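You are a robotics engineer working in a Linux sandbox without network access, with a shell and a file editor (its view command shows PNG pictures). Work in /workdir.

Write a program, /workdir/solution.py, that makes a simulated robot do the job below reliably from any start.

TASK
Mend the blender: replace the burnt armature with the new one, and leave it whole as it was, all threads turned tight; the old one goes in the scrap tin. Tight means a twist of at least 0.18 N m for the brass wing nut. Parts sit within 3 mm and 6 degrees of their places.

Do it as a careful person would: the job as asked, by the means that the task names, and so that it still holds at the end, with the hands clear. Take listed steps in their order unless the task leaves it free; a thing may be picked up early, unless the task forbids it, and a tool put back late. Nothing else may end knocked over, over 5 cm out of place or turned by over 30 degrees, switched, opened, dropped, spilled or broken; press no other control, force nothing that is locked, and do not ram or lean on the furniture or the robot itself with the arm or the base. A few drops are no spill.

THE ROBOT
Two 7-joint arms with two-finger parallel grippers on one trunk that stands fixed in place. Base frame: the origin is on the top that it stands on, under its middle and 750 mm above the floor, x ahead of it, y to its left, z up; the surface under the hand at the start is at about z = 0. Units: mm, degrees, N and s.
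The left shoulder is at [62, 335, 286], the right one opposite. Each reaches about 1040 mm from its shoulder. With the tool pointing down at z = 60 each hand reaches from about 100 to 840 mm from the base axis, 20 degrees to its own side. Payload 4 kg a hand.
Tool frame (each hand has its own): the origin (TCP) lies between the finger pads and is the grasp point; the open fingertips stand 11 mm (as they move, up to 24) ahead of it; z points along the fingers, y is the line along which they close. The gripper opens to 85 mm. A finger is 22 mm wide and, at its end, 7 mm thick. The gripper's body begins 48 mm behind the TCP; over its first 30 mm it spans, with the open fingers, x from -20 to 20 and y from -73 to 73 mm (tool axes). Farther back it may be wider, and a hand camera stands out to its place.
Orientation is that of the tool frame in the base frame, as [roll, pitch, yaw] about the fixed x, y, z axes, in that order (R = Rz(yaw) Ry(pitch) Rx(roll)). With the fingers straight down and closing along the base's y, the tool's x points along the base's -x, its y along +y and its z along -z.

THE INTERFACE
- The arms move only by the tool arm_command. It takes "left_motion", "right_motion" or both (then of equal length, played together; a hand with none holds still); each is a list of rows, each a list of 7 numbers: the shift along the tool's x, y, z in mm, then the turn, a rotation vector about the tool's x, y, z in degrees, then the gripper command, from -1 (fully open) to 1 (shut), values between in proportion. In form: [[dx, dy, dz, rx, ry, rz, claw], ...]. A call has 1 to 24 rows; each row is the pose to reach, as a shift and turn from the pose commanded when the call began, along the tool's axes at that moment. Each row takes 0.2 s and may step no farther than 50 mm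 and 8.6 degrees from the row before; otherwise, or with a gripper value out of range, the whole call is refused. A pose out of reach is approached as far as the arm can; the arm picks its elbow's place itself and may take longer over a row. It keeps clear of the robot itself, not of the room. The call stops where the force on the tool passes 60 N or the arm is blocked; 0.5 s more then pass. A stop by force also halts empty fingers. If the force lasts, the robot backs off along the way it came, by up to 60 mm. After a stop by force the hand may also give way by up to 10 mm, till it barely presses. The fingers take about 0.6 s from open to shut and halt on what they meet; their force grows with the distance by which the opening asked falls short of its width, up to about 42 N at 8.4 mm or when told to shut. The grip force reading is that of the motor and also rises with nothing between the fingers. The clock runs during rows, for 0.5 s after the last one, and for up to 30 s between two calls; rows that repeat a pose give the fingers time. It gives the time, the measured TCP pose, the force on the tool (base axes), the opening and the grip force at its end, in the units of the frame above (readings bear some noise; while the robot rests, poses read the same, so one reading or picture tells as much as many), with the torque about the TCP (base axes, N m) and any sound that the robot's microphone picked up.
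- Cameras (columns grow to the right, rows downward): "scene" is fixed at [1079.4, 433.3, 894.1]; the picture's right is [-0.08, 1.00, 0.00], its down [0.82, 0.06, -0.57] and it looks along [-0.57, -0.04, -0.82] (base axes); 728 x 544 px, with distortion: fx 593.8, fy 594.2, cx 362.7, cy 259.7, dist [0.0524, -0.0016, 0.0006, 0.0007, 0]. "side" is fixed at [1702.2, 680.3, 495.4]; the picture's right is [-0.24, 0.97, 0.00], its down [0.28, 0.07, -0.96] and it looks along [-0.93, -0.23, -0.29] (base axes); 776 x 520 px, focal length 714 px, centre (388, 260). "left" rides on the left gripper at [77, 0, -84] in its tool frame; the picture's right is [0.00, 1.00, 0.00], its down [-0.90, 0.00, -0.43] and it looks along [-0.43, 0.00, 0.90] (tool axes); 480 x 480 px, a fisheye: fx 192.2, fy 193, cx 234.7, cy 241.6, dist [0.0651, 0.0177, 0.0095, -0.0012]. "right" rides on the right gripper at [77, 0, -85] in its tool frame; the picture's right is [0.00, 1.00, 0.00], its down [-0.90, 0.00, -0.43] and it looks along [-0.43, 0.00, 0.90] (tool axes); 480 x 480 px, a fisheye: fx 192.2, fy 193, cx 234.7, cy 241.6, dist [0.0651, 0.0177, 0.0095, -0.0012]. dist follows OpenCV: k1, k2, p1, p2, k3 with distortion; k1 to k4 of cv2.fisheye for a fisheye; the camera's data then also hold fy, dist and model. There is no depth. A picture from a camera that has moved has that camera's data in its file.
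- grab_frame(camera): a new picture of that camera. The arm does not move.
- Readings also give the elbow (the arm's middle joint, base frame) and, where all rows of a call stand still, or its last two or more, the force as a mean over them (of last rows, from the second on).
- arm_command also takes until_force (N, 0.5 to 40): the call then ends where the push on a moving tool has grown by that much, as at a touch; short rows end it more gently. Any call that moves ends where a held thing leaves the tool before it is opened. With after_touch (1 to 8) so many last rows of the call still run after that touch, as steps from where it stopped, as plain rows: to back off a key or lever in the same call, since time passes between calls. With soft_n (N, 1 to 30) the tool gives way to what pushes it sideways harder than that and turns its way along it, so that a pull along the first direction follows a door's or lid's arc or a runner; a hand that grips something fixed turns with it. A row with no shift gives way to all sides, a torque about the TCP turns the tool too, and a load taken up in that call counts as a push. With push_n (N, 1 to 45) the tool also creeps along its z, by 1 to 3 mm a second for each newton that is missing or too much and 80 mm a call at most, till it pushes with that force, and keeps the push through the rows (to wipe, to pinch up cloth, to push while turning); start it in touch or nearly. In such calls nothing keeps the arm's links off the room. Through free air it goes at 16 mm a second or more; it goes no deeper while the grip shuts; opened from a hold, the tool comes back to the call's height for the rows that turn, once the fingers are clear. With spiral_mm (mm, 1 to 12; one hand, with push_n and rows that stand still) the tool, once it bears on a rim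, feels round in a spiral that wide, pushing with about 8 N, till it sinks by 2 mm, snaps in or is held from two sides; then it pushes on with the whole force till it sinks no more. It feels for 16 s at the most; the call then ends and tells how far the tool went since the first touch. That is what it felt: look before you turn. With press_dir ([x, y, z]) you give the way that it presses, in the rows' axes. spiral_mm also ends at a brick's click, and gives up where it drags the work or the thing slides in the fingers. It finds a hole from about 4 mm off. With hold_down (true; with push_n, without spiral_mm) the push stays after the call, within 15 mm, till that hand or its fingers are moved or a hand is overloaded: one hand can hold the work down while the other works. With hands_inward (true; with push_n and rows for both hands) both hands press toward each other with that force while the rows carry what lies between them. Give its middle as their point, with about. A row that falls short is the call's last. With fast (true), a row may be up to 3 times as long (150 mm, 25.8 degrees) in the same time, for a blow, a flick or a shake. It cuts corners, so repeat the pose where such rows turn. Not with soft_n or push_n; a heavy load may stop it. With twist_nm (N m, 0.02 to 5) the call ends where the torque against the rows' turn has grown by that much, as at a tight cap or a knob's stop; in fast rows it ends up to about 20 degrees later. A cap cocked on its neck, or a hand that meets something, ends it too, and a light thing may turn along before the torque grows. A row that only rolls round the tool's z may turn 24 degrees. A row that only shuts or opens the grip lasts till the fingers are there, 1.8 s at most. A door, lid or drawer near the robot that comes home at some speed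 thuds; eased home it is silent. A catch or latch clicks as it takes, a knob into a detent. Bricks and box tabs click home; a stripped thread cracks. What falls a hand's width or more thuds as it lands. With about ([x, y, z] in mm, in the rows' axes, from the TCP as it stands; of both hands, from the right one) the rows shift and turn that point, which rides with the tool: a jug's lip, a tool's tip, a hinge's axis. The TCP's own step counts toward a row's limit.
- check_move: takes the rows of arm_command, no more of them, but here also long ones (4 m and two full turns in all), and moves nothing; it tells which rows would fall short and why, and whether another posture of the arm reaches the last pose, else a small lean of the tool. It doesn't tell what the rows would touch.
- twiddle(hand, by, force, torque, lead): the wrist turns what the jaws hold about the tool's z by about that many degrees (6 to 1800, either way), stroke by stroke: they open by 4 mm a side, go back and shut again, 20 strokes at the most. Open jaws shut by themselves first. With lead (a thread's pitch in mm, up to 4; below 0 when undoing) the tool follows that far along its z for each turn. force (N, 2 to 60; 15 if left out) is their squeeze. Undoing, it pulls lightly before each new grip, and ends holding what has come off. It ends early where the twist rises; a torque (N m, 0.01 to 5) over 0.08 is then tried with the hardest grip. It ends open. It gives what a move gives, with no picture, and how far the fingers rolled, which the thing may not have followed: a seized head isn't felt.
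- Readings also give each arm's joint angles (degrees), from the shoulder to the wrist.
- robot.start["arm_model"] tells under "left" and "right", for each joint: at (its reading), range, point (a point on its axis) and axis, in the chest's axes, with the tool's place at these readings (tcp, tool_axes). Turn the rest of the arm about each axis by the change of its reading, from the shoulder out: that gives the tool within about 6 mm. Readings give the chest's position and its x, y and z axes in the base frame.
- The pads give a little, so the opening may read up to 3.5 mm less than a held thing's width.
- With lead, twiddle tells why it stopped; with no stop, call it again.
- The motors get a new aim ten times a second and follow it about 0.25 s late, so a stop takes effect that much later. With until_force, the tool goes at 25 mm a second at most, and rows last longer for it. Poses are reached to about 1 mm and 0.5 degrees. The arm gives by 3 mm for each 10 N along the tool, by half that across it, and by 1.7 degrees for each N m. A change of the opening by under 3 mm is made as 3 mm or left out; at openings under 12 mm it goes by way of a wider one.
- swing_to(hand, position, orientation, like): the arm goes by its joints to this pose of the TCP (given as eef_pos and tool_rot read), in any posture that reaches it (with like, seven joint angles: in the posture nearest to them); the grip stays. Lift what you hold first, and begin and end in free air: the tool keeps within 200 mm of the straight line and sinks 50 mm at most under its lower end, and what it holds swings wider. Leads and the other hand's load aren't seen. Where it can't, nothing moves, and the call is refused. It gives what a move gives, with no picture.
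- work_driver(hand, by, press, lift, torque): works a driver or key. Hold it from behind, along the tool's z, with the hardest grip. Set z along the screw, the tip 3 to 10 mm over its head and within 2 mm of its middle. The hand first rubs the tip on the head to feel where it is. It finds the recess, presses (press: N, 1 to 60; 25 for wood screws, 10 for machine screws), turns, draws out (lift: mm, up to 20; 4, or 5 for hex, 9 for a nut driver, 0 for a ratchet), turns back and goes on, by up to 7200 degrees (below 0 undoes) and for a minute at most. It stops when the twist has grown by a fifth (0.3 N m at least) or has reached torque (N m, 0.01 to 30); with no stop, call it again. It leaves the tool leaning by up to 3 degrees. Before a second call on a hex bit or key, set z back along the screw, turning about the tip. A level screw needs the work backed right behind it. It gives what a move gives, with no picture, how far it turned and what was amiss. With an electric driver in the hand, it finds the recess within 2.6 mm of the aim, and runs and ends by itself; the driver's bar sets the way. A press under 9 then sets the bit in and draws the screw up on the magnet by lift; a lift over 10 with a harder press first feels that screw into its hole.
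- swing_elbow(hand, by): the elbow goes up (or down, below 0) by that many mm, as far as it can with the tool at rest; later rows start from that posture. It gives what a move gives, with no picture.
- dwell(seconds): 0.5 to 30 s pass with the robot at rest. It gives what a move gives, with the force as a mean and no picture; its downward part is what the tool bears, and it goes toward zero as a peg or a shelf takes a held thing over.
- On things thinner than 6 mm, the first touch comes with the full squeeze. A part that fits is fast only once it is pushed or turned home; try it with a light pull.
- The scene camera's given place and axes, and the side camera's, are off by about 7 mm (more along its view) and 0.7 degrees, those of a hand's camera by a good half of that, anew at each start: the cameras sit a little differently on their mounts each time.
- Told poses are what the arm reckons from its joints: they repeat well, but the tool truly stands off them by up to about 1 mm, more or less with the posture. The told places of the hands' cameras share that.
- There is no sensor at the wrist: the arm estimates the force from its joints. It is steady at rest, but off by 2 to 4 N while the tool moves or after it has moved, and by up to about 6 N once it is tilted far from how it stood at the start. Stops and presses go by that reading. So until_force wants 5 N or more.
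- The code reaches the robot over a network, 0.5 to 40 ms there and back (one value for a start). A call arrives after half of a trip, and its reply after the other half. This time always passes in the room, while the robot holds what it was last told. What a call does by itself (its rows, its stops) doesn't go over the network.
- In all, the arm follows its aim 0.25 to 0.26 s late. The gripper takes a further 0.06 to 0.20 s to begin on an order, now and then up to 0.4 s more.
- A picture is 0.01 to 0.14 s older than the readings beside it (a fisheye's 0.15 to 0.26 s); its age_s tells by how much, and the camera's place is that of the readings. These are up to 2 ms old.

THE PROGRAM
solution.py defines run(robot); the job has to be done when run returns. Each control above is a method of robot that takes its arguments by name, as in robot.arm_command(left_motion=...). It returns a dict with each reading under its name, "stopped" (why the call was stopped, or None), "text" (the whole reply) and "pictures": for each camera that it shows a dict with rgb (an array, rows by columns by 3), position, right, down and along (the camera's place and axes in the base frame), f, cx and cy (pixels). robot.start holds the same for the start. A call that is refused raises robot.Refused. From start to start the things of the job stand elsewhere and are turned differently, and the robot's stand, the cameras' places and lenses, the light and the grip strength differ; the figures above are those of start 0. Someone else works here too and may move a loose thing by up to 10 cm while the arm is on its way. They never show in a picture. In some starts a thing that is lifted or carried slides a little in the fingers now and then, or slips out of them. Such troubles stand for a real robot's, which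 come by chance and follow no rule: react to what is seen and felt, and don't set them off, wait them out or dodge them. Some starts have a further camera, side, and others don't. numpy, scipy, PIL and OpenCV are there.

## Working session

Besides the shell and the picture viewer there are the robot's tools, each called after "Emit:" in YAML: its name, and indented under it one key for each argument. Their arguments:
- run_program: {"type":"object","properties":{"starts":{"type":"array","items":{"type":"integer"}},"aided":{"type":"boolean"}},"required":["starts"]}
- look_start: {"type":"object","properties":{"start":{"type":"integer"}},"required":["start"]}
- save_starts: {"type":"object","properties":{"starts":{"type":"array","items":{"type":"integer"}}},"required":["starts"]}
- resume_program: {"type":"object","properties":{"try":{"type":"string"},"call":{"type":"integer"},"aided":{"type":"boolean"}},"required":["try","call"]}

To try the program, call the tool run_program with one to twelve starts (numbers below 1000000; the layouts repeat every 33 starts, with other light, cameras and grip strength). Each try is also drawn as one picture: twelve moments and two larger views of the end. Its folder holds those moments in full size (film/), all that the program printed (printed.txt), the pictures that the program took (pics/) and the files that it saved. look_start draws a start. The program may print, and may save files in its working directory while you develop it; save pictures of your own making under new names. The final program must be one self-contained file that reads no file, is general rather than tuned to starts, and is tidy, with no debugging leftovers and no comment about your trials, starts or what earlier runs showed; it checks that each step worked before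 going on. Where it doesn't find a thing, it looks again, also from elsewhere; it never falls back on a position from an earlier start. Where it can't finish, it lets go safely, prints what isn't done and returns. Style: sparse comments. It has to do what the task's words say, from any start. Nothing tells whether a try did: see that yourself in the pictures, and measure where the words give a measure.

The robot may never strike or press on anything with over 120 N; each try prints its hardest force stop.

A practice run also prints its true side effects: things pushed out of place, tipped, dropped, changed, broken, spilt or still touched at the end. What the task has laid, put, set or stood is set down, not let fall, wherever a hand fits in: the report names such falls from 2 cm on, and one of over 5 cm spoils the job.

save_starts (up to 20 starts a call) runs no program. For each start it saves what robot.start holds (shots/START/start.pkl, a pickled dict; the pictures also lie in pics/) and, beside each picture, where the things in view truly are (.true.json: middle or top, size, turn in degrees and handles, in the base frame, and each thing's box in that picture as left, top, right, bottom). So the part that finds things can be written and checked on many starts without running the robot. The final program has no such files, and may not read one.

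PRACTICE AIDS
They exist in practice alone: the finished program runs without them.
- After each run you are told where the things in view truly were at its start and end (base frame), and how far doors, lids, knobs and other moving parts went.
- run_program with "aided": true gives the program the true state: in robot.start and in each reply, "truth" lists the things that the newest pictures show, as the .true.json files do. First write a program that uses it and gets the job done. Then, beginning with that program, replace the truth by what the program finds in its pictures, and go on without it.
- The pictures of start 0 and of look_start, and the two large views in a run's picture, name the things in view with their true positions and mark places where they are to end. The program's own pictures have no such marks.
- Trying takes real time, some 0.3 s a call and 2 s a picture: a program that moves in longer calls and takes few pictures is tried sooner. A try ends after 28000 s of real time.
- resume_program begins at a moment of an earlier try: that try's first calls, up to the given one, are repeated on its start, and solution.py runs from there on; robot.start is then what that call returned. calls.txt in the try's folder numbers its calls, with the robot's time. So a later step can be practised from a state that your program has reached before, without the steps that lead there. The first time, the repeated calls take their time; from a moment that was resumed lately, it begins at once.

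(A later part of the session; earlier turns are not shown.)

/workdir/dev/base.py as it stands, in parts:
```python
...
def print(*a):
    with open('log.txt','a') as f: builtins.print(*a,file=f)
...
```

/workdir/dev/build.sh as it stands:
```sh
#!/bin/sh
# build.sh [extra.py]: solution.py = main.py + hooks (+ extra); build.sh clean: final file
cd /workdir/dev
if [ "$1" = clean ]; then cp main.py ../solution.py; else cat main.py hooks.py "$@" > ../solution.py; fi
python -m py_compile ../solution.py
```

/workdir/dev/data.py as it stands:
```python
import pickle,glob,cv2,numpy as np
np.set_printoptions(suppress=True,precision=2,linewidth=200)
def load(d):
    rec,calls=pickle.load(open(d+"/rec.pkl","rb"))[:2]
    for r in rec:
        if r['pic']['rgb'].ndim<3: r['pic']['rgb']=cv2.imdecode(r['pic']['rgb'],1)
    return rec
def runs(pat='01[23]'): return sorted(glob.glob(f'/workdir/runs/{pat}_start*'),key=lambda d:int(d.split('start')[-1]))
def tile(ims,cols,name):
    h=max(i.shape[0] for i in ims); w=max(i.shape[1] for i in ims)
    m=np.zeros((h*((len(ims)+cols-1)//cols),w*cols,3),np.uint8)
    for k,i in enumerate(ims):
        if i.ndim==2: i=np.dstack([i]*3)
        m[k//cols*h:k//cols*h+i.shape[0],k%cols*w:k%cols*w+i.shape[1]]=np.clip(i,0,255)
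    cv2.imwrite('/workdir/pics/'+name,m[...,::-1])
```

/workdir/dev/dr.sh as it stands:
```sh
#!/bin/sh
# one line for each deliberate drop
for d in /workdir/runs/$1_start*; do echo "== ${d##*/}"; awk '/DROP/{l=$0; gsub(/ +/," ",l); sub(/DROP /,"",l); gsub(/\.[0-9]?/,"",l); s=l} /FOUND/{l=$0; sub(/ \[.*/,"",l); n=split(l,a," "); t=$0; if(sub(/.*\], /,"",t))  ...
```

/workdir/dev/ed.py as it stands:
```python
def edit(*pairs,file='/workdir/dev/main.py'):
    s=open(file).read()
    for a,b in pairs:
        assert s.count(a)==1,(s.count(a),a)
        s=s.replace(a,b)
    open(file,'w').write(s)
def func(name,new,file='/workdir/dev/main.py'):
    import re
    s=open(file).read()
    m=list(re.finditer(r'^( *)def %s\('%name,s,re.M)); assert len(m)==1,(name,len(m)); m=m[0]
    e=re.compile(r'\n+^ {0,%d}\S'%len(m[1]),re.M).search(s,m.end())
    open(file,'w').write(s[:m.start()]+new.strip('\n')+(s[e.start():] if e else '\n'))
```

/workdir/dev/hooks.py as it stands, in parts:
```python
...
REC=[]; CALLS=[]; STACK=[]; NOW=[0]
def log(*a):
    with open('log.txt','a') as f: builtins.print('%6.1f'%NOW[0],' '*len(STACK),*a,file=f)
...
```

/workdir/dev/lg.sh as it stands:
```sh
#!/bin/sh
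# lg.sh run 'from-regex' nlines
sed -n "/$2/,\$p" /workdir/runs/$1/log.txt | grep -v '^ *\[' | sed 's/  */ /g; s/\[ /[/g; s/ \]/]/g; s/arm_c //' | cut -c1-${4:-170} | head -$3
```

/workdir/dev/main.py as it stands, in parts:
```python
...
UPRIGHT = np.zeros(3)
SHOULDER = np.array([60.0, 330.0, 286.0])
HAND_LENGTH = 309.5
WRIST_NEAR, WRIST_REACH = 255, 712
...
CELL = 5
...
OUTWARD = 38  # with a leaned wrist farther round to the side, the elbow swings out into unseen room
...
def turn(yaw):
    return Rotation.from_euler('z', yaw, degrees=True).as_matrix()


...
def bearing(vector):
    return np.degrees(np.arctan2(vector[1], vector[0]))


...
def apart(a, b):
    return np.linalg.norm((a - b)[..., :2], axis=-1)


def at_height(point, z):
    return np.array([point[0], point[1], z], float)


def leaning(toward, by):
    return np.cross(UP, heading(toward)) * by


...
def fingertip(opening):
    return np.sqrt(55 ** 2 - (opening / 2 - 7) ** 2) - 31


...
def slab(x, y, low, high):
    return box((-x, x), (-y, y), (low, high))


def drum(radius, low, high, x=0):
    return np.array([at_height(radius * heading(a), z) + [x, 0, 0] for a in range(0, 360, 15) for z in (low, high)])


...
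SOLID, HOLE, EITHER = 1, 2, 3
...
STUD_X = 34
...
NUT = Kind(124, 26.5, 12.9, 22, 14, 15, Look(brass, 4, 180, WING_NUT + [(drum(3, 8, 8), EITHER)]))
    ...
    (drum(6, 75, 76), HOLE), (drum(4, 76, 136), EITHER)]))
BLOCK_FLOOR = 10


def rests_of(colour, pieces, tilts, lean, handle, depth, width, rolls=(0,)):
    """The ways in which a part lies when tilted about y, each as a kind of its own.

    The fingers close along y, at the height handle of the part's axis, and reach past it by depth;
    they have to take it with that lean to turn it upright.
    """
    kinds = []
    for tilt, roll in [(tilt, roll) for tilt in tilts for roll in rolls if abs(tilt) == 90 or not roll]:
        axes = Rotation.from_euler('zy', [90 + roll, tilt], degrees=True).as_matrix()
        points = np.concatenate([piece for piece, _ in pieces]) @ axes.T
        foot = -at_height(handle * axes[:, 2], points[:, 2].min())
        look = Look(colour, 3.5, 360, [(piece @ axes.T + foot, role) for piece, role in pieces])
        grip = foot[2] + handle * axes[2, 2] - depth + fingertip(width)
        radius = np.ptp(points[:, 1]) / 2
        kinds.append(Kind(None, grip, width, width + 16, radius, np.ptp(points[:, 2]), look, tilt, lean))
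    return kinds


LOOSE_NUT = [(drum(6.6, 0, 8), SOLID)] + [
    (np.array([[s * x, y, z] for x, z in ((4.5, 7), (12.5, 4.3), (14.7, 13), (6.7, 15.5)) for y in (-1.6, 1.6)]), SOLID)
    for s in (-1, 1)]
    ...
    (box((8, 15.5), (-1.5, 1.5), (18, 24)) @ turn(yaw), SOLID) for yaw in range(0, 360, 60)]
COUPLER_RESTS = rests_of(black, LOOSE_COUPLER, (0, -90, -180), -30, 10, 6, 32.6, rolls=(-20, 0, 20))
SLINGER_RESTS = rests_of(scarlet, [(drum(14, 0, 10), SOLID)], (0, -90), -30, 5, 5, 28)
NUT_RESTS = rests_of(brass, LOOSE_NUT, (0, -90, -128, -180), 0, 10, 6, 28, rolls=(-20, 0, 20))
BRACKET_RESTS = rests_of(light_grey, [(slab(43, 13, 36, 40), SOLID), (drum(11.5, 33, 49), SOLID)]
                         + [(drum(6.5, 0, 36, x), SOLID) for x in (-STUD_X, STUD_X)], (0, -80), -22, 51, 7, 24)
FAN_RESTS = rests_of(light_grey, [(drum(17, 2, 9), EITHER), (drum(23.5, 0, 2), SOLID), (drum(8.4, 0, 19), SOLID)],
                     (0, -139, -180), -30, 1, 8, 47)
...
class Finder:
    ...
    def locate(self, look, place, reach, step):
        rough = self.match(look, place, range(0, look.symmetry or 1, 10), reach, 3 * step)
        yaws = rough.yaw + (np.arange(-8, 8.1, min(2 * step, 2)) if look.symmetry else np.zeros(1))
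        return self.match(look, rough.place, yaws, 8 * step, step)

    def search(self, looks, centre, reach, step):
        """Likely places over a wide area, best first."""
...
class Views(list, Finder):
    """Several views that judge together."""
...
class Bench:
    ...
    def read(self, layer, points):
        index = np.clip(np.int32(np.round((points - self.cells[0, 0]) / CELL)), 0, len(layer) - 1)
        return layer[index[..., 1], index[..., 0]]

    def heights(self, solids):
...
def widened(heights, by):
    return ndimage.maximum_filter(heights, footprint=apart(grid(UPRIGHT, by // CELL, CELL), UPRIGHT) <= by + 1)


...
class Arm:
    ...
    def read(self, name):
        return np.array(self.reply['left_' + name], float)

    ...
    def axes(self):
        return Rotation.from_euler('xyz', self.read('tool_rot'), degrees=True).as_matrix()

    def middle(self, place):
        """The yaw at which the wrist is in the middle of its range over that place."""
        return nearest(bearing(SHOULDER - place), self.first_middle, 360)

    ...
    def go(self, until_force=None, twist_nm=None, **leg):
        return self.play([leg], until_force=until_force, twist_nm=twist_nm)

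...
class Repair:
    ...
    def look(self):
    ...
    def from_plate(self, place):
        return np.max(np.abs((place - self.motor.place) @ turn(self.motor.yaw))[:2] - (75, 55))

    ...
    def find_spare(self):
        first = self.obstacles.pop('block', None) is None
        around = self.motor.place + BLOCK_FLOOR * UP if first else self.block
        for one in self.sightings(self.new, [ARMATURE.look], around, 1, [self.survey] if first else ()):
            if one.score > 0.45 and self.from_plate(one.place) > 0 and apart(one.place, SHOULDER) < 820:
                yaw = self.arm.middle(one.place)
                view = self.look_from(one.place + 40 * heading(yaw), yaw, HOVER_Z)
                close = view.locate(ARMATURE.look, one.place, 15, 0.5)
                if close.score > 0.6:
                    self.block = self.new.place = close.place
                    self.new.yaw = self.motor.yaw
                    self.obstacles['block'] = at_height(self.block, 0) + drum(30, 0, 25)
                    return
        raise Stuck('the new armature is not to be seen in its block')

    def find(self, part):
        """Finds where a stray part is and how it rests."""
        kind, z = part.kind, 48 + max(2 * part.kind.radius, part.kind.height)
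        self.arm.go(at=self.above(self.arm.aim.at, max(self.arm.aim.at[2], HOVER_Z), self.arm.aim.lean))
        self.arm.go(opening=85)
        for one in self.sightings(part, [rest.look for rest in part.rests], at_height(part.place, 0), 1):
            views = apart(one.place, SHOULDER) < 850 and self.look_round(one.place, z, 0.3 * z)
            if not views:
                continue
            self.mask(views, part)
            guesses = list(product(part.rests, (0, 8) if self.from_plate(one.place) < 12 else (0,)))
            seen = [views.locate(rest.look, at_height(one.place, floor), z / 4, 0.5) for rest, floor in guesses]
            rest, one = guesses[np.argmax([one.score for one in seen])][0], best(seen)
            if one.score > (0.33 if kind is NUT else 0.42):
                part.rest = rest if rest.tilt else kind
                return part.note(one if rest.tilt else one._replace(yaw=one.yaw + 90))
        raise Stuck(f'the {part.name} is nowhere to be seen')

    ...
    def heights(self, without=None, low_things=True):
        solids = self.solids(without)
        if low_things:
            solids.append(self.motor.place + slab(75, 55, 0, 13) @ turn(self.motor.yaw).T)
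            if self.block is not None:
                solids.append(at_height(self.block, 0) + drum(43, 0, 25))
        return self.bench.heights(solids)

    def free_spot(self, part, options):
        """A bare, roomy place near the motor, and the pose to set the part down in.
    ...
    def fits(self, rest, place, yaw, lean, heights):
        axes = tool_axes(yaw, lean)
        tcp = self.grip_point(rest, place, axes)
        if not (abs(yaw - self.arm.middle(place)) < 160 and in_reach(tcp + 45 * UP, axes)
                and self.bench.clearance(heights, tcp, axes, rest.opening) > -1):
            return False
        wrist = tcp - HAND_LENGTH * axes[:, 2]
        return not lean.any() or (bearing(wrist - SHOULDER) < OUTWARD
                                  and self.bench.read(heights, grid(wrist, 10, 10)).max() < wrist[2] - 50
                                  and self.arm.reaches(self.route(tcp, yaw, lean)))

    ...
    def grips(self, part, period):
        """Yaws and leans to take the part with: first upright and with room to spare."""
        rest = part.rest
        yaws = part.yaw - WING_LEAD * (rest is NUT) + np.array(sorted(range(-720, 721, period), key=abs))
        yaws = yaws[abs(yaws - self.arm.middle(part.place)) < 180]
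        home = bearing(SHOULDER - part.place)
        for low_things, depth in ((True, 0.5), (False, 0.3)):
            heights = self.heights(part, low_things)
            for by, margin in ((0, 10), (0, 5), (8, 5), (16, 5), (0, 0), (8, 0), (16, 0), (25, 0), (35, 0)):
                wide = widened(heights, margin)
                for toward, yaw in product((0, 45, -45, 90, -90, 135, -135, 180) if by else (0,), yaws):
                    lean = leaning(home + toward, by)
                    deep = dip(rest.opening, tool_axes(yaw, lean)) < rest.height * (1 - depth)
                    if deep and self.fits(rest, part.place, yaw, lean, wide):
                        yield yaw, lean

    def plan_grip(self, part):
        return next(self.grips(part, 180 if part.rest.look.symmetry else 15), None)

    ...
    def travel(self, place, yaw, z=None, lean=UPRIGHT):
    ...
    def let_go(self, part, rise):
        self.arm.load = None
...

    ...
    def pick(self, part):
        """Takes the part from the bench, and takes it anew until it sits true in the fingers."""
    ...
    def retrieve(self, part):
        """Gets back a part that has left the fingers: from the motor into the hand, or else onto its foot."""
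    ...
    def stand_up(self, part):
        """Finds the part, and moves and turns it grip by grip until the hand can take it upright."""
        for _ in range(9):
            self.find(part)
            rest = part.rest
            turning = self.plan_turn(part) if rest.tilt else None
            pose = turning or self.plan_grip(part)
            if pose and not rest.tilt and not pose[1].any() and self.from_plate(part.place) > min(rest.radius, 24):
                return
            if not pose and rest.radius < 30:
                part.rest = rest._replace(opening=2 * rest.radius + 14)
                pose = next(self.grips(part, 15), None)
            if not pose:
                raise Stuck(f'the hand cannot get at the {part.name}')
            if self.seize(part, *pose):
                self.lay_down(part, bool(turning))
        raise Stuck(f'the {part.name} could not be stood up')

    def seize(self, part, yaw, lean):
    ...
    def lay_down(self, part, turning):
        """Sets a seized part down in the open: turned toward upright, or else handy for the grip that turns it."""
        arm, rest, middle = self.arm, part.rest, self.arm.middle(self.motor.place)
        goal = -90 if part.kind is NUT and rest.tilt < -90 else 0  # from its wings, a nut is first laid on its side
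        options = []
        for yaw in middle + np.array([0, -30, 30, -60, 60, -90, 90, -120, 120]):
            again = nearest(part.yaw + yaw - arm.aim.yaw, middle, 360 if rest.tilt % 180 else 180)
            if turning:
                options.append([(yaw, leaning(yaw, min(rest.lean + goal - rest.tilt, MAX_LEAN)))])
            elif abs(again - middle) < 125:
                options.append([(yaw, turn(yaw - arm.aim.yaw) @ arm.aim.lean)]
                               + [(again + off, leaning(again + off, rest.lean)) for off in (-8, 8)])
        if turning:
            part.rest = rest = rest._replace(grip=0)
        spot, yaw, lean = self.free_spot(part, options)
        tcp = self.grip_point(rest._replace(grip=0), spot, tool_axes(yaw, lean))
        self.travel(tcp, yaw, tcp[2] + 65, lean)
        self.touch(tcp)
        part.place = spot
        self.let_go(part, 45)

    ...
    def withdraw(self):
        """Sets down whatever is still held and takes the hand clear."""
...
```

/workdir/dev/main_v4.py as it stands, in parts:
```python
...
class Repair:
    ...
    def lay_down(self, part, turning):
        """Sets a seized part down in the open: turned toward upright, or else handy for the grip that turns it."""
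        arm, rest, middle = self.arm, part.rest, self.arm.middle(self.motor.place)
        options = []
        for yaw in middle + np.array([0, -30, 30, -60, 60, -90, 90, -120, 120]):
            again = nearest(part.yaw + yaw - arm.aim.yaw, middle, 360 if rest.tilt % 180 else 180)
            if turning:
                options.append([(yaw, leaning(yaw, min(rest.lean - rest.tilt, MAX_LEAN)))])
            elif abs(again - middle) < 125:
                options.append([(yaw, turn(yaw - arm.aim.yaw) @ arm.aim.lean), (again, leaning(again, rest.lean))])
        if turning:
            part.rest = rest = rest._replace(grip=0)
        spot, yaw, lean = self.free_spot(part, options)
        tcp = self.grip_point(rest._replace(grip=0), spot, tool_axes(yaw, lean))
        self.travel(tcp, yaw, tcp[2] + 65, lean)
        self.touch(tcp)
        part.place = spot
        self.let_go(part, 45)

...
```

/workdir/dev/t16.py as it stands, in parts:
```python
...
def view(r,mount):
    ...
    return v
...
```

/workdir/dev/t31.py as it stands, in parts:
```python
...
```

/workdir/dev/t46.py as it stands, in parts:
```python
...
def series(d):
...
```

```bash
cd /workdir; dev/dr.sh 026 | grep -v "^ => ok" | awk '/==/{print; next} /FAILED|topple|128|MOVED/{print substr($0,1,190); next} {n++} END{print n" others ok"}'; grep -c leant runs/026*/log.txt | tr '\n' ' '
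```

```text
== 026_start10
 => FAILED first nut the arm does not get through [([402, 415, 8], 0), ([619, 518, 132], 0)]
== 026_start11
 538 first nut topple [544 284 45 ] 0 => ok
== 026_start12
 129 slinger lift_off [594 494 200 ] => FAILED slinger the slinger is nowhere to be seen [([1011, 739, -745], 180)]
 422 first nut topple [589 334 45 ] 90 0 => ok
1142 bracket put_on [589 476 228 ] 0/80 0/80 0/80 0/80 0/80 0/80 0/80 0/80 0/80 => FAILED bracket the bracket could not be picked up [([428, 350, 35], 80)]
1695 second nut put_on [497 490 200] 128 90 90 90 90 90 128 => FAILED second nut the hand cannot get at the second nut [([446, 484, 6], 90), ([337, 512, 6], 128)]
2197 first nut put_on [606 342 178] 128 90 90 0 => ok
== 026_start13
 334 first nut park [496 394 109] 128 128 90 => FAILED first nut the arm does not get through [([475, 411, 8], 0), ([619, 518, 132], 0)]
 788 second nut is_bare [581 349 200 ] 128 128 128 128 128 128 128 128 128 => FAILED second nut the second nut could not be stood up [([475, 411, 8], 0), ([566, 625, 6], 128)]
 MOVED => ok
== 026_start14
 => FAILED first nut the arm does not get through [([403, 619, 8], 0), ([619, 518, 132], 0)]
== 026_start15
 329 first nut park [449 449 86] 128/? 128/? 90/? 0/? => ok
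 => FAILED first nut the arm does not get through []
 829 bracket park [586 472 228 ] => FAILED bracket the bracket is nowhere to be seen []
 => FAILED fan the fan does not come off []
 => FAILED burnt armature the burnt armature does not come off []
 => FAILED new armature the new armature is not to be seen in its block []
== 026_start8
 423 first nut topple [524 358 180 ] 0 0 => ok
 670 second nut park [570 506 200 ] => FAILED second nut the second nut is nowhere to be seen [([529, 367, 8], 0), ([609, 519, 132], 0)]
 => FAILED bracket the bracket is nowhere to be seen [([363, 532, 24], 180)]
== 026_start9
 493 first nut topple [584 334 140 ] => FAILED first nut the arm does not get through [([604, 415, 7], 85), ([619, 518, 132], 0)]
 => FAILED bracket the bracket could not be picked up [([380, 412, 24], 180)]
2370 second nut insert [618 518 169] 90/? 0/? => FAILED second nut the second nut does not go on []
58 others ok
runs/026_start10/log.txt:0 runs/026_start11/log.txt:0 runs/026_start12/log.txt:0 runs/026_start13/log.txt:0 runs/026_start14/log.txt:2 runs/026_start15/log.txt:0 runs/026_start8/log.txt:0 runs/026_start9/log.txt:0 
```

```bash
cd /workdir && dev/lg.sh 026_start8 '> take_off top bracket' 24 130 | grep -v "pic\|locate"; echo; dev/lg.sh 026_start9 '> take_off top bracket' 22 130 | grep -v "pic\|locate"; grep -n "DROP top" runs/026_start[89]/log.txt | sed 's/  */ /g'
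```

```text
 935.7 > take_off top bracket
 935.7 > lift_off top bracket
 936.8 . #473 [378.3 585. 299.8] y-281 F [-1.1 1.3 -0.9] Tz 0.0 w 41.7 g0 
 941.6 . #474 [595. 494. 200.] y-135 F [-0.2 0.2 1.] Tz 0.13 w 41.7 g0 
 942.5 . #475 [594.8 494.1 200.2] y-135 F [-0.3 0.2 0.9] Tz 0.11 w 41.7 g0 
 942.5 = check_motor True
 945.7 . #477 [595.1 494.1 140.1] y-135 F [-0.5 1.8 2.5] Tz 0.18 w 41.7 g0 
 946.8 . #478 [595.1 494.1 140.2] y-135 F [-0.5 1.9 2.5] Tz 0.18 w 26.1 g18 
 949.9 . #479 [594.5 493.7 228.1] y-135 F [-0.7 1.6 -3.9] Tz -0.08 w 26.1 g18 
 949.9 = lift_off True
 949.9 > park top bracket
 949.9 = free_spot top bracket (((224.98,[0. 0. 0.]),(224.98,[0. 0. 0.])),((134.98,[0. 0. 0.]),(134.98,[0. 0. 0.])),((314.98,[0. 0
 952.2 . #480 [429.4 519.1 228.] y-135 F [-0.5 0.5 -0.6] Tz -0.04 w 26.1 g18 
 953.2 . #481 [429.7 518.9 227.7] y-135 F [-0.4 0.6 -0.7] Tz -0.03 w 26.1 g18 
 953.2 = is_bare [429.8 518.9 0.] 45 True
 954.7 . #483 [429.8 519.2 115.2] y-135 F [-0.3 1.3 0.2] Tz 0.13 w 26.1 g17 
 956.9 . #484 [429.3 519.1 76.1] y-135 F [-0.6 1.2 1.2] Tz 0.05 w 26.1 g18 
 956.9 DROP top bracket seen_in_hand [429.8 518.9 76.]
 958.4 . #485 [429.5 519.1 76.4] y-135 F [-0.6 1.2 2.1] Tz 0.05 w 31.5 g0 
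 958.4 EXC seen_in_hand Slipped('a part has slipped out of the fingers')
 958.4 EXC park Slipped('a part has slipped out of the fingers')
 958.4 > retrieve top bracket

 721.2 > take_off top bracket
 721.2 > lift_off top bracket
 722.3 . #378 [425. 410.2 61.5] y-208 F [0.9 -1. -0.6] Tz -0.12 w 42.0 g0 
 723.1 . #379 swing [425. 410.2 61.5] y-208 F [0.9 -1. -0.6] Tz -0.09 w 42.0 g0 
 727.0 . #380 [594.9 494.8 199.2] y-135 F [-0.1 -1.9 2.2] Tz 0.12 w 42.0 g0 
 727.9 . #381 [594.7 494.6 199.5] y-135 F [-0.1 -1.9 2.2] Tz 0.13 w 42.0 g0 
 727.9 = check_motor True
 731.1 . #383 [594.3 494.9 140.] y-135 F [1.9 -0.8 2.2] Tz 0.09 w 42.0 g0 
 732.0 . #384 [594.4 494.8 140.1] y-135 F [1.4 -1.1 2.] Tz 0.05 w 26.0 g18 
 735.1 . #385 [594.3 495.3 228.4] y-135 F [-0.7 -1.2 0.4] Tz 0.02 w 26.0 g18 
 735.1 = lift_off True
 735.1 > park top bracket
 735.1 = free_spot top bracket (((-134.88,[0. 0. 0.]),(-134.88,[0. 0. 0.])),((-224.88,[0. 0. 0.]),(-224.88,[0. 0. 0.])),((-44.88,[
 738.4 . #386 [329.5 419.3 227.8] y-135 F [2. -1.1 -1.3] Tz 0.09 w 26.0 g18 
 738.4 DROP top bracket is_bare [329.7 419.7 228.]
 740.1 . #387 [329.8 419.4 227.7] y-135 F [2. -1.2 -0.5] Tz 0.09 w 31.2 g0 !! ['heard: thud']
 740.1 EXC is_bare Slipped('a part has slipped out of the fingers')
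 740.1 EXC park Slipped('a part has slipped out of the fingers')
 740.1 > retrieve top bracket
 742.0 . #388 [329.8 419.4 227.7] y-135 F [2. -1.1 -0.6] Tz 0.09 w 42.4 g0 
 745.5 . #389 [594.8 494.5 259.7] y-135 F [-0.9 -1.2 0.5] Tz 0.09 w 42.4 g0 
runs/026_start8/log.txt:640: 956.9 DROP top bracket seen_in_hand [429.8 518.9 76. ]
runs/026_start9/log.txt:547: 738.4 DROP top bracket is_bare [329.7 419.7 228. ]
```

```bash
cd /workdir && for s in 8 9 12 13; do echo == $s; grep "DROP\|FOUND\|RESULT\|> seize\|= seize\|= touch" runs/026_start$s/log.txt | sed 's/  */ /g; s/wing //; s/\.0//g' > /tmp/e$s; done; grep -A8 "DROP top" /tmp/e8 | cut -c1-150; grep -B6 "FAILED top" /tmp/e8 | cut -c1-150;  grep -A14 "DROP second" /tmp/e8 | cut -c1-150; echo; grep -A4 "DROP top" /tmp/e9 | cut -c1-150; grep -B4 "FAILED top" /tmp/e9 | cut -c1-150
```

```text
== 8
== 9
== 12
== 13
 956.9 DROP top bracket seen_in_hand [429.8 518.9 76. ]
 998.7 FOUND top bracket 0 [429.5 518.6 0. ] 221 TRUE [([429, 519, 24], 0)]
 998.7 RESULT ok top bracket
1020.7 DROP cooling fan park [594.8 333.9 74. ]
1059.8 FOUND cooling fan 0 [590.2 337. 0. ] 225 TRUE [([590, 337, 10], 0)]
1059.8 RESULT ok cooling fan
1097.1 RESULT ok burnt armature
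1134 = touch [594.8 493.9 182.3] 0.10
1134.9 RESULT ok new armature
1097.1 RESULT ok burnt armature
1134 = touch [594.8 493.9 182.3] 0.10
1134.9 RESULT ok new armature
1150.9 DROP cooling fan check_motor [594.8 493.9 206. ]
1180.1 = touch [594.8 493.9 139.3] 0.50
1181.1 RESULT ok cooling fan
1611.2 RESULT FAILED top bracket the top bracket is nowhere to be seen [([363, 532, 24], 180)]
 670.3 DROP second nut park [570.6 506.8 200. ]
 935.7 RESULT FAILED second nut the second wing nut is nowhere to be seen [([529, 367, 8], 0), ([609, 519, 132], 0)]
 956.9 DROP top bracket seen_in_hand [429.8 518.9 76. ]
 998.7 FOUND top bracket 0 [429.5 518.6 0. ] 221 TRUE [([429, 519, 24], 0)]
 998.7 RESULT ok top bracket
1020.7 DROP cooling fan park [594.8 333.9 74. ]
1059.8 FOUND cooling fan 0 [590.2 337. 0. ] 225 TRUE [([590, 337, 10], 0)]
1059.8 RESULT ok cooling fan
1097.1 RESULT ok burnt armature
1134 = touch [594.8 493.9 182.3] 0.10
1134.9 RESULT ok new armature
1150.9 DROP cooling fan check_motor [594.8 493.9 206. ]
1180.1 = touch [594.8 493.9 139.3] 0.50
1181.1 RESULT ok cooling fan
1611.2 RESULT FAILED top bracket the top bracket is nowhere to be seen [([363, 532, 24], 180)]

 738.4 DROP top bracket is_bare [329.7 419.7 228. ]
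 781.1 FOUND top bracket 0 [385.3 411.9 0. ] -122 TRUE [([384, 411, 24], 180)]
 781.1 RESULT ok top bracket
 803.8 DROP cooling fan park [714.7 449.7 74. ]
 843.1 FOUND cooling fan 0 [701. 436.6 0. ] -225 TRUE [([701, 436, 10], 0)]
1879.6 = touch [725.5 466.2 20.8] 6.11
1925.1 FOUND cooling fan 0 [730.7 478.2 0. ] -613 TRUE [([730, 478, 10], 0)]
1959.9 = touch [594.7 494.7 139.3] -0.20
1960.8 RESULT ok cooling fan
2046.7 RESULT FAILED top bracket the top bracket could not be picked up [([380, 412, 24], 180)]
```

```bash
cd /workdir && sed -n '/^ 1695.*DROP/,/RESULT/p' /tmp/e12 | cut -c1-130 | grep -v "seize True"; sed -n '/^ 334.*DROP/,/RESULT/p' /tmp/e13 | cut -c1-130| grep -v "seize True";  sed -n '/^ 788.*DROP/,/RESULT/p' /tmp/e13 | cut -c1-130 | grep -v "seize True"| head -14
```

```text
 334.3 DROP first nut park [496.4 394.8 109.2]
 377.8 FOUND first nut -128 [429.8 405.9 0. ] 275 TRUE [([428, 404, 6], 128)]
 377.8 > seize first nut 2750 [ 0. 0. -0.]
 410.2 = touch [487.2 408. 26.3] -0.43
 451 FOUND first nut -128 [504.9 405.3 0. ] 169 TRUE [([501, 405, 6], 128)]
 451 > seize first nut 1690 [-0. -0. 0.]
 483 = touch [487.2 408. 26.3] -0.53
 526.7 FOUND first nut -90 [499.9 404.3 0. ] 169 TRUE [([495, 404, 6], 90)]
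 526.7 > seize first nut 1690 [-0. -0. 0.]
 560.7 = touch [472.2 404.6 21.8] -0.27
 607.3 RESULT FAILED first nut the arm does not get through [([475, 411, 8], 0), ([619, 518, 132], 0)]
 788.4 DROP second nut is_bare [581.4 349.8 200. ]
 823.3 FOUND second nut -128 [568.3 372.3 0. ] 304 TRUE [([567, 370, 6], 128)]
 823.3 > seize second nut 3040 [ 0. 0. -0.]
 848.6 = touch [552.5 620.5 26.3] -0.23
 884.5 FOUND second nut -128 [568.4 626.3 0. ] 197 TRUE [([565, 625, 6], 128)]
 884.5 > seize second nut 1970 [-2. -7.7 0. ]
 912.2 = touch [564.1 622.5 27.7] -0.15
 948 FOUND second nut -128 [566.4 625.8 0. ] 258 TRUE [([565, 623, 6], 128)]
 948 > seize second nut 2580 [ 0. -0. 0.]
 974.2 = touch [552.5 620.5 26.3] -0.43
1009.7 FOUND second nut -128 [568.4 626.8 0. ] 197 TRUE [([565, 626, 6], 128)]
1009.7 > seize second nut 1970 [-2. -7.7 0. ]
1036.5 = touch [564.1 622.5 27.7] 0.25
1072.6 FOUND second nut -128 [566.9 625.3 0. ] 258 TRUE [([565, 623, 6], 128)]
```

```bash
cd /workdir && sed -n '/^1695.*DROP/,/RESULT/p' /tmp/e12 | cut -c1-130 | grep -v "seize True"; dev/lg.sh 026_start8 '> put_on top bracket' 40 140 | grep -v "pic" | head -24; dev/lg.sh 026_start13 '^ 884.5.*FOUND' 4 220;  dev/lg.sh 026_start13 '^ 560.7' 60 250 | grep -B4 -A1 "EXC" | head -8
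```

```text
1695.7 DROP second nut put_on [497. 490. 200.]
1735.3 FOUND second nut -128 [661.5 342.4 0. ] -253 TRUE [([662, 344, 6], 128)]
1735.3 > seize second nut -2530 [-0.3 16. 0. ]
1749.7 = seize False
1784.4 FOUND second nut -90 [658. 343.4 0. ] -262 TRUE [([659, 346, 6], 90)]
1784.4 > seize second nut -2620 [-0.4 16. 0. ]
1803.7 = seize False
1838.8 FOUND second nut -90 [656.5 342.9 0. ] -264 TRUE [([657, 346, 6], 90)]
1838.8 > seize second nut -2640 [-0.3 16. 0. ]
1854 = seize False
1889.3 FOUND second nut -90 [655.5 342.9 0. ] -265 TRUE [([656, 346, 6], 90)]
1889.3 > seize second nut -2650 [-0.3 16. 0. ]
1904.4 = seize False
1939.5 FOUND second nut -90 [654. 342.9 0. ] -265 TRUE [([655, 346, 6], 90)]
1939.5 > seize second nut -2650 [-0.3 16. 0. ]
1954 = seize False
1990.1 FOUND second nut -90 [652.5 342.9 0. ] -265 TRUE [([653, 346, 6], 90)]
1990.1 > seize second nut -2050 [ 0. -0. 0.]
2019.4 = touch [449.3 484.1 24.6] 0.95
2055.3 FOUND second nut -128 [336.8 510.1 0. ] -252 TRUE [([337, 512, 6], 128)]
2064.2 RESULT FAILED second nut the hand cannot get at the second wing nut [([446, 484, 6], 90), ([337, 512, 6], 128)]
1181.1 > put_on top bracket
1181.1 = plan_grip top bracket (221.00,[0. -0. 0.])
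1182.2 . #611 [594.8 494.2 147.1] y-135 F [-1.5 1.6 -0.1] Tz -0.05 w 42.0 g0 
1182.9 . #612 swing [594.8 494.2 147.1] y-135 F [-1.5 1.7 -0.2] Tz -0.06 w 42.0 g0 
1186.4 . #613 [429.4 518.4 90.9] y-139 F [-1.2 1. 0.7] Tz 0.13 w 42.0 g0 
1187.4 . #614 [429.5 518.5 90.7] y-139 F [-1.4 0.9 0.4] Tz 0.14 w 42.0 g0 
1187.4 = locate light_grey [429.5 518.6 0.] 12 0.25 <0.19 [415.5 531.4 0.] 115.0>
1187.4 > stand_up top bracket
1187.4 > find top bracket
1189.6 . #616 [429.6 518.3 200.1] y-139 F [-1.2 1.9 -1.] Tz -0.03 w 42.0 g0 
1190.7 . #617 [429.8 518.3 200.1] y-139 F [-1.2 1.9 -0.7] Tz -0.03 w 85.2 g0 
1192.5 . #618 [376.2 491.2 240.] y-153 F [0.1 2. 0.] Tz 0.04 w 85.2 g0 
1193.4 . #619 [376.3 491.4 239.8] y-153 F [0.1 1.8 -0.1] Tz 0.03 w 85.2 g0 
1193.4 = search (light_grey,light_grey) [429.5 518.6 0.] 240 1 (<0.78 [367.5 530.6 0.] 115.0>,<0.44 [679.5 356.6 0.] 135.0>,<0.43 [347.5 585
1206.8 . #621 [354.7 491. 137.5] y-289 F [-1. 0.9 -0.3] Tz 0.19 w 85.2 g0 
1207.7 . #622 [354.7 491. 138.2] y-289 F [-1.3 1. -0.7] Tz 0.18 w 85.2 g0 
1211.1 . #624 [397.5 501.4 138.1] y-225 F [-1.5 0. 1.2] Tz 0.06 w 85.2 g0 
1212.0 . #625 [397.4 501.4 138.5] y-225 F [-1.5 0. 1.1] Tz 0.07 w 85.2 g0 
1216.2 . #627 [397.2 559.6 137.5] y-135 F [-0.7 0.5 0.6] Tz 0.01 w 85.2 g0 
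1217.1 . #628 [397.1 560.1 138.2] y-135 F [-0.7 0.6 0.1] Tz -0.02 w 85.2 g0 
1221.4 . #630 [338. 560.2 137.7] y-45 F [-0.2 1.1 2.4] Tz 0.07 w 85.2 g0 
1222.4 . #631 [338.2 560.1 138.1] y-45 F [-0.2 1.1 2.4] Tz 0.09 w 85.2 g0 
1229.5 . #633 [650.6 385.9 137.8] y-45 F [-1.2 0.2 2.2] Tz 0.18 w 85.2 g0 
1230.4 . #634 [650.5 386. 137.8] y-45 F [-1.4 0. 2.5] Tz 0.22 w 85.2 g0 
 884.5 FOUND second wing nut -128 [568.4 626.3 0.] 197 TRUE [([565.0, 625.0, 6.0], 128)]
 884.5 ? check every row is in reach
 884.5 = plan_grip second wing nut (197.00,[-2. -7.7 0.])
 884.5 > seize second wing nut 197.00 [-2. -7.7 0.]
 600.8 . #290 [487.6 393.9 199.8] y-234 F [-0.5 -0.1 0.7] Tz 0.09 w 85.1 g0 !! ['left hand out of reach, approached as far as the arm can: row 7 (row 7: joint 6, 7 at its end (1 is at the shoulder); short by 2.0 mm and 7.0 degrees)']
 601.6 . #291 swing [487.7 393.9 199.9] y-234 F [-0.6 -0.2 0.8] Tz 0.08 w 85.1 g0 !! ['left hand out of reach, approached as far as the arm can: row 1']
 602.4 . #292 swing [487.7 393.9 199.9] y-234 F [-0.6 -0.2 0.7] Tz 0.08 w 85.1 g0 
 603.3 . #293 [486.8 393.2 199.8] y-235 F [-0.6 0.2 0.3] Tz 0.03 w 85.1 g0 !! ['left hand out of reach, approached as far as the arm can: row 2 (row 2: joint 6, 7 at its end (1 is at the shoulder); short by 2.0 mm and 7.0 degrees)']
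 603.3 EXC find Stuck('the arm does not get through')
 603.3 EXC stand_up Stuck('the arm does not get through')
 603.3 EXC retrieve Stuck('the arm does not get through')
 603.3 EXC take_off Stuck('the arm does not get through')
```

```bash
cd /workdir/dev && cat > t48.py <<'EOF'
from t46 import *
def show(d,a,b):
    S=series('/workdir/runs/'+d); last=None
    for r in S[(S[:,0]>a)&(S[:,0]<b)]:
        if last is None or np.abs(r[1:]-last[1:]).max()>8: print('t %.0f sw %.0f yaw %.0f r %.0f lean %.0f'%tuple(r[[0,1,2,5,6]]),np.r_[r[7:],r[3]].round().astype(int)); last=r
if __name__=='__main__':
    show(sys.argv[1],*map(float,sys.argv[2:]))
EOF
python t48.py 026_start13 520 606; python - <<'EOF'
from t46 import *
for d in runs('023')+runs('026'):
    S=series(d); L=S[S[:,6]>55]
    if len(L): print(d[-11:],'j6 range leaned',L[:,12].min(),L[:,12].max(),'upright min j6',S[S[:,6]<3][:,12].min(), 'max|j5|',abs(S[:,11]).max())
last=None
for r in load('/workdir/runs/026_start8'):
    for t in r['truth'] or []:
        if 'bracket' in t['name'] and 990<r['t']<1200 and (t['centre'],t['tilt'])!=last: last=(t['centre'],t['tilt']); print(r['t'],last,r['pose'][0],r['tag'][:40],'prev seen',prev)
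        if 'bracket' in t['name']: prev=r['t']
EOF
grep "heard" ../runs/026_start8/log.txt | sed 's/  */ /g' | cut -c1-120;  grep "leant" ../runs/026_start14/log.txt | sed 's/  */ /g' | cut -c1-220
```

```text
t 520 sw -10 yaw 34 r 465 lean 0 [  2  35  20 100 -16  48 -19]
t 526 sw -23 yaw 123 r 434 lean 0 [ 16  34  42 106 -29  51 -95]
t 536 sw -3 yaw -21 r 446 lean 0 [-4 26  9 98 -5 56 25]
t 538 sw -3 yaw -20 r 446 lean 0 [ -5  36   7 105  -7  39  27]
t 550 sw -62 yaw 37 r 419 lean 62 [ 76  66  76 144  10 -15 -88]
t 551 sw -64 yaw 37 r 419 lean 62 [ 73  78  66 143   5 -21 -97]
t 554 sw -13 yaw 37 r 419 lean 62 [ 42  55  17 142 -65 -54 -22]
t 561 sw -13 yaw 37 r 419 lean 62 [ 41  68  14 138 -63 -57 -32]
t 563 sw -14 yaw 37 r 418 lean 62 [ 42  59  17 141 -64 -54 -26]
t 564 sw -13 yaw 37 r 419 lean 62 [ 49  30  27 142 -79 -46   9]
t 570 sw 6 yaw -0 r 376 lean 0 [ -26   14  -18  104 -175  -62  175]
t 580 sw 16 yaw 121 r 410 lean 0 [ -32   36  -26  111 -156  -39   37]
t 586 sw 33 yaw 32 r 442 lean 0 [ -44   42  -49  103 -141  -54  113]
t 588 sw 11 yaw 32 r 442 lean 0 [ -24   34  -17  103 -167  -45  136]
t 594 sw 83 yaw -54 r 436 lean 0 [ -50   76  -92  105 -103  -88  170]
t 596 sw 67 yaw -54 r 436 lean 0 [ -50   66  -80  105 -111  -75  175]
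t 601 sw 109 yaw -63 r 432 lean 0 [ -44   81 -120   98 -104 -118  175]
/023_start0 j6 range leaned 64.0 68.6 upright min j6 27.6 max|j5| 80.8
/023_start2 j6 range leaned -28.0 56.5 upright min j6 28.3 max|j5| 91.6
/023_start3 j6 range leaned 35.8 102.0 upright min j6 31.3 max|j5| 88.3
/023_start4 j6 range leaned 53.8 93.7 upright min j6 26.7 max|j5| 121.0
/023_start5 j6 range leaned 18.7 65.0 upright min j6 26.1 max|j5| 81.5
/023_start6 j6 range leaned 78.4 87.9 upright min j6 24.6 max|j5| 72.8
/023_start7 j6 range leaned -0.7 106.8 upright min j6 15.7 max|j5| 79.5
/026_start8 j6 range leaned 47.1 52.0 upright min j6 26.2 max|j5| 113.9
/026_start9 j6 range leaned -43.1 100.4 upright min j6 -118.0 max|j5| 169.7
026_start10 j6 range leaned 98.4 105.6 upright min j6 21.9 max|j5| 86.4
026_start11 j6 range leaned -75.7 74.4 upright min j6 29.4 max|j5| 76.7
026_start12 j6 range leaned 4.1 57.4 upright min j6 27.6 max|j5| 116.3
026_start13 j6 range leaned -56.9 -15.0 upright min j6 -117.8 max|j5| 175.0
026_start14 j6 range leaned 76.5 92.9 upright min j6 33.5 max|j5| 114.8
026_start15 j6 range leaned 75.9 86.0 upright min j6 24.6 max|j5| 92.2
994.2 ([429.0, 519.0, 24.0], 0) [458.7 489.1 148.2] take_off top bracket / retrieve top brac prev seen 989.3
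1187.4 ([363.0, 532.0, 24.0], 180) [429.5 518.5  90.7] put_on top bracket / pick top bracket prev seen 1167.0
 422.4 . #219 arm_c [524.7 358.5 179.6] y-249 F [-0.5 -0.4 1.4] Tz 0.1 w 32.1 g0 !! ['heard: thud']
 499.6 . #269 arm_c [375.2 511. 300.6] y-230 F [-0.1 -0.7 0. ] Tz -0.14 w 23.1 g0 !! ['the left upper arm leant on something, up to 14 N']
 501.1 . #270 arm_c [374.6 510.2 299.7] y-229 F [ 1. -0.9 -0.2] Tz -0.09 w 23.1 g0 !! ['the left upper arm leant on something, up to 16 N']/workdir/dev/t46.py:10: RuntimeWarning: invalid value encountered in arccos
  out.append([c['t'],np.degrees(np.arctan2(e@side,e@up)),nearest(bearing(-R[:,0])-bearing(SHOULDER-p),0,360),c['left_joint angles'][6],bearing(p-SHOULDER),apart(p,SHOULDER),np.degrees(np.arccos(-R[2,2])),*c['left_joint angles'][:6]])
```

```bash
cd /workdir && for f in runs/01[3-8]_*/log.txt runs/022_*/log.txt; do grep -H -m3 "left the tool\|thud" $f | sed 's/  */ /g; s/runs\///; s/\/log.txt//; s/F \[[^]]*\] Tz [^ ]*//' | cut -c1-130; done; dev/lg.sh 026_start12 '^ *129.*DROP' 14 130 | grep -v pic; grep -A12 "^2370.*DROP" runs/026_start9/log.txt | sed 's/  */ /g' | cut -c1-130 | head -3; sed -n '/^2370.*DROP/,/RESULT/p' runs/026_start9/log.txt | grep "= insert\|= screw\|FOUND\|= lift_off\|= unscrew" | sed 's/  */ /g' | head -12
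```

```text
017_start17: 427.2 . #231 arm_c [374.1 385.1 206.1] y-135  w 0.0 g26 STOP !! ['heard: thud', 'stopped in row 12 (left hand): the h
017_start22: 287.7 . #163 arm_c [571.5 472.5 161. ] y-167  w 0.0 g25 STOP !! ['stopped in row 7 (left hand): the held thing left t
017_start24: 578.2 . #308 arm_c [418.1 310.1 169. ] y-135  w 0.0 g27 STOP !! ['stopped in row 5 (left hand): the held thing left t
017_start25: 786.4 . #431 arm_c [581.4 431.4 200. ] y-158  w 0.0 g25 STOP !! ['heard: thud', 'stopped in row 19 (left hand): the h
022_start100: 100.7 . #65 arm_c [655. 395.5 69.3] y-225  w 25.2 g0 STOP !! ['stopped in row 4 (left hand): the held thing left the
022_start24: 439.4 . #219 arm_c [594.1 495.2 193.8] y-135  w 22.5 g0 STOP !! ['stopped in row 9 (left hand): the held thing left t
 129.0 DROP water slinger lift_off [594.3 494.1 200.]
 131.7 . #72 [594.7 494.2 200.2] y-136 F [-1.5 -1.4 -3.] Tz 0.01 w 33.3 g0 !! ['heard: thud']
 131.7 EXC lift_off Slipped('a part has slipped out of the fingers')
 131.7 > retrieve water slinger
 133.7 . #73 [594.7 494.2 200.1] y-136 F [-1.7 -1.3 -3.] Tz 0.0 w 42.1 g0 !! ['heard: thud']
 133.7 > lift_off water slinger
 134.4 . #74 [594.7 494.2 200.1] y-136 F [-1.4 -1.2 -3.] Tz 0.01 w 42.1 g0 
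 135.6 . #75 [594.7 494.2 200.1] y-136 F [-1.4 -1.5 -3.] Tz 0.01 w 42.1 g0 
 136.5 . #76 [594.7 494.2 200.1] y-136 F [-1.6 -1.3 -2.9] Tz -0.01 w 42.1 g0 
 136.5 = check_motor True
 139.1 . #78 [594.5 493.7 157.8] y-136 F [0. 0.1 -0.5] Tz 0.15 w 42.1 g0 
 140.1 . #79 [594.5 493.7 157.8] y-136 F [-0.1 0.2 -0.6] Tz 0.16 w 17.2 g0 
 142.0 . #80 [594. 494.1 200.4] y-136 F [0.1 -0.6 -2.2] Tz -0.02 w 42.1 g0 
2370.5 DROP second wing nut insert [618.7 518.8 169.5]
2373.4 . #1417 arm_c [618.7 519.1 169.3] y-112 F [ 1.2 -1.5 1.5] Tz 0.08 w 17.9 g0 
2373.4 EXC insert Slipped('a part has slipped out of the fingers')
2689.1 = unscrew False
2690.4 = lift_off False
2736.1 FOUND second wing nut -90 [386.7 328.1 0. ] -132 TRUE []
2816.2 FOUND second wing nut 0 [727.7 466.7 0. ] -124 TRUE []
2900.5 = insert False
2992.7 = insert False
3087.9 = insert False
```

```bash
cd /workdir/dev && python - <<'EOF'
from ed import *
edit(('''NUT_RESTS = rests_of(brass, LOOSE_NUT, (0, -90, -128, -180), 0, 10, 6, 28, rolls=(-20, 0, 20))
BRACKET_RESTS = rests_of(light_grey, [(slab(43, 13, 36, 40), SOLID), (drum(11.5, 33, 49), SOLID)]
                         + [(drum(6.5, 0, 36, x), SOLID) for x in (-STUD_X, STUD_X)], (0, -80), -22, 51, 7, 24)
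''','''NUT_RESTS = (rests_of(brass, LOOSE_NUT, (0, -90, -180), 0, 10, 6, 28, rolls=(-20, 0, 20))
             + rests_of(brass, LOOSE_NUT, (-128,), -38, -1, 11, 28))
BRACKET_RESTS = (rests_of(light_grey, LOOSE_BRACKET, (0, -80), -22, 51, 7, 24)
                 + rests_of(light_grey, LOOSE_BRACKET, (-180,), -30, 14, 7, 13, aside=STUD_X))
'''),
('''COUPLER_RESTS = ''','''LOOSE_BRACKET = [(slab(43, 13, 36, 40), SOLID), (drum(11.5, 33, 49), SOLID)] + [
    (drum(6.5, 0, 36, x), SOLID) for x in (-STUD_X, STUD_X)]
COUPLER_RESTS = '''),
("width, rolls=(0,)):","width, rolls=(0,), aside=0):"),
("at the height handle of the part's axis, and reach past it by depth;","at the height handle of the part's axis or aside of it, and reach past by depth;"),
("foot = -at_height(handle * axes[:, 2], points[:, 2].min())","foot = -at_height(axes @ [aside, 0, handle], points[:, 2].min())"),
('''        goal = -90 if part.kind is NUT and rest.tilt < -90 else 0  # from its wings, a nut is first laid on its side
''',''),
("rest.lean + goal - rest.tilt","rest.lean - rest.tilt"),
("for low_things, depth in ((True, 0.5), (False, 0.3)):","for low_things in (True, False):"),
("< rest.height * (1 - depth)\n","< rest.grip - fingertip(rest.width) + 4\n"),
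("part.rest = rest._replace(opening=2 * rest.radius + 14)","part.rest = rest._replace(opening=2 * rest.radius + 14, grip=rest.grip + 2)"),
("HAND_LENGTH = 309.5","UPPER_ARM, FOREARM, HAND_LENGTH = 421, 315, 309.5"),
('''        return not lean.any() or (bearing(wrist - SHOULDER) < OUTWARD
''','''        bent = np.linalg.norm(wrist - FOREARM * axes[:, 2] - SHOULDER) > UPPER_ARM + 30  # a straight wrist may flip
        return not lean.any() or (bent and bearing(wrist - SHOULDER) < OUTWARD
'''),
("drum(30, 0, 25)","drum(30, 0, BLOCK_TOP - 3)"),
("drum(43, 0, 25)","drum(43, 0, BLOCK_TOP)"),
("BLOCK_FLOOR = 10","PLATE_TOP, BLOCK_FLOOR, BLOCK_TOP = 8, 10, 24"),
('''            guesses = list(product(part.rests, (0, 8) if self.from_plate(one.place) < 12 else (0,)))
''','''            floors = {0, PLATE_TOP * (self.from_plate(one.place) < 12), BLOCK_TOP * (apart(one.place, self.block) < 50)}
            guesses = list(product(part.rests, floors))
'''),
)
EOF
python t43.py 0 | tail -12 | cut -c1-900
cat > t49.py <<'EOF'
from data import *
from main import *
from t16 import view
import re,sys
R=dict(coupler=COUPLER_RESTS,slinger=SLINGER_RESTS,nut=NUT_RESTS,bracket=BRACKET_RESTS,fan=FAN_RESTS); Z=dict(coupler=82,slinger=76,nut=76,bracket=138,fan=96)
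w=sys.argv[2]
for d in runs(sys.argv[1]):
    rec=None; seen=set()
    for l in open(d+'/log.txt'):
        if '. pic' in l: k=int(l.split()[-1])
        m=re.search(r'FOUND .*'+w+r' (-?\d+) \[(.*?)\] \S+ TRUE (.*)',l)
        if m:
            p=np.array(m[2].split(),float); key=tuple((p/30).round())
            if key in seen: continue
            seen.add(key); rec=rec or load(d); V=Views(view(r,r['mount']) for r in rec[k-3:k+1])
            s=[V.locate(r.look,p,Z[w]/4+8,0.5).score for r in R[w]]; T=eval(m[3])
            print(d[-2:],'true',T and T[0][1],'was',m[1],'now',R[w][np.argmax(s)].tilt,np.round(s,2),end=' | ')
EOF
python t49.py '02[36]' bracket
```

```text
tart17 first wing nut -180 uv [14. 57.  0.] n 1 the hand cannot get at the first wing nut 0s
tart23 second wing nut -90 uv [84. -0.  0.] n 1 the hand cannot get at the second wing nut 0s
[(('bracket', -180, 4), 2), (('bracket', -180, 5), 1), (('bracket', -80, 2), 1), (('bracket', -80, 3), 6), (('bracket', 0, 2), 2), (('coupler', -180, 5), 2), (('coupler', -90, 2), 2), (('coupler', -90, 3), 7), (('coupler', 0, 1), 1), (('ing fan', -180, 2), 2), (('ing fan', -139, 2), 2), (('ing fan', -139, 3), 5), (('ing fan', 0, 1), 1), (('ing fan', 0, 2), 2), (('ing nut', -180, 4), 2), (('ing nut', -180, 5), 2), (('ing nut', -180, 6), 1), (('ing nut', -128, 3), 1), (('ing nut', -128, 4), 3), (('ing nut', -90, 2), 2), (('ing nut', -90, 3), 8), (('ing nut', -90, 4), 2), (('ing nut', 0, 2), 1), (('slinger', -90, 2), 2), (('slinger', -90, 3), 5), (('slinger', 0, 1), 4), (('slinger', 0, 2), 1)]
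t0 true 62 was -80 now -80 [0.37 0.53 0.46] | t0 true [] was -80 now -80 [0.22 0.66 0.35] | t0 true [] was -80 now -80 [0.21 0.64 0.32] | t0 true [] was -80 now -80 [0.2  0.64 0.31] | t2 true 80 was -80 now -80 [0.24 0.72 0.35] | t2 true 80 was -80 now -80 [0.24 0.73 0.38] | t3 true 80 was -80 now -80 [0.28 0.68 0.4 ] | t3 true 80 was -80 now -80 [0.23 0.69 0.38] | t4 true 0 was 0 now 0 [0.82 0.16 0.28] | t6 true 0 was 0 now 0 [0.81 0.19 0.28] | t6 true 80 was -80 now -80 [0.25 0.66 0.34] | t7 true 80 was -80 now -80 [0.22 0.5  0.3 ] | t7 true 80 was -80 now -80 [0.21 0.68 0.36] | t7 true 0 was 0 now 0 [0.82 0.2  0.26] | t8 true 0 was 0 now 0 [0.82 0.19 0.3 ] | t9 true 180 was 0 now -180 [0.42 0.28 0.66] | 10 true 0 was 0 now 0 [0.8  0.17 0.26] | 11 true 80 was -80 now -80 [0.27 0.63 0.33] | 11 true 0 was 0 now 0 [0.8  0.17 0.29] | 12 true 80 was -80 now -80 [0.25 0.63 0.4 ] | 12 true 80 was -80 now -80 [0.21 0.64 0.34] | 12 true 80 was 0 now 0 [0.39 0.14 0.2 ] | 12 true 80 was 0 now 0 [0.38 0.14 0.19] | 13 true 0 was 0 now 0 [0.84 0.19 0.42] | 14 true 0 was 0 now 0 [0.79 0.19 0.28] | 
```

```bash
cd /workdir/dev && python - <<'EOF'
from ed import *
edit(("z / 4, 0.5)","z / 3, 0.5)"))
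EOF
cat > x8.py <<'EOF'

import zlib
RNG=[None]; LOST=set()
def flip(s,part):
    """turn an upright or lying part further over"""
    arm=s.arm; m=arm.middle(s.motor.place)
    s.find(part); pose=s.plan_grip(part)
    if not pose or not s.seize(part,*pose): return
    part.rest=part.rest._replace(grip=0)
    spot,yaw,lean=s.free_spot(part,[[(y,leaning(y,60))] for y in m+np.array([90,-90,60,-60])])
    s.travel(spot,yaw,60,lean); part.place=spot; s.let_go(part,45)
def drop(s,part):
    arm=s.arm; rng=RNG[0]; s.pick(part)
    m=arm.middle(s.motor.place); H=widened(s.heights(part),30)
    edge=ndimage.distance_transform_edt(s.bench.top|(s.bench.ground>0))*CELL
    for k in range(2000):
        spot=s.motor.place+turn(45)@[rng.uniform(-260,100),rng.uniform(-120,140),0]
        if s.bench.read(H,spot)<1 and s.bench.read(edge,spot)>150-k/30: break
    yaw=m+rng.uniform(-80,80)
    s.travel(spot,yaw,None,leaning(bearing(spot-SHOULDER)+rng.uniform(-110,30),rng.uniform(5,20)))
    arm.load=None; arm.go(opening=part.kind.opening,hold=3); log('DROP',part.name,'x',arm.aim.at)
    s.retrieve(part)
def guard(s,f,part):
    if RNG[0] is None: RNG[0]=np.random.default_rng(zlib.crc32(s.robot.start['pictures']['left']['rgb'].tobytes()))
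    if part.name in LOST: return
    try: f(s,part); log('RESULT ok',part.name)
    except (Stuck,Slipped,s.robot.Refused) as e:
        LOST.add(part.name); s.withdraw(); s.arm.go(lean=UPRIGHT); s.look(); part.place=at_height(part.place,0)
        log('RESULT FAILED',part.name,str(e),[(t['centre'],t['tilt']) for t in REC[-1]['truth'] or [] if part.name.split()[-1] in t['name']])
_steps=Repair.steps
Repair.steps=lambda s:_steps(s)[:8]+[('d',guard,(s,drop,p)) for p in (s.nuts+[s.covers[4]])*3+s.nuts]
EOF
./build.sh x8.py
```

```text
(no output)
```

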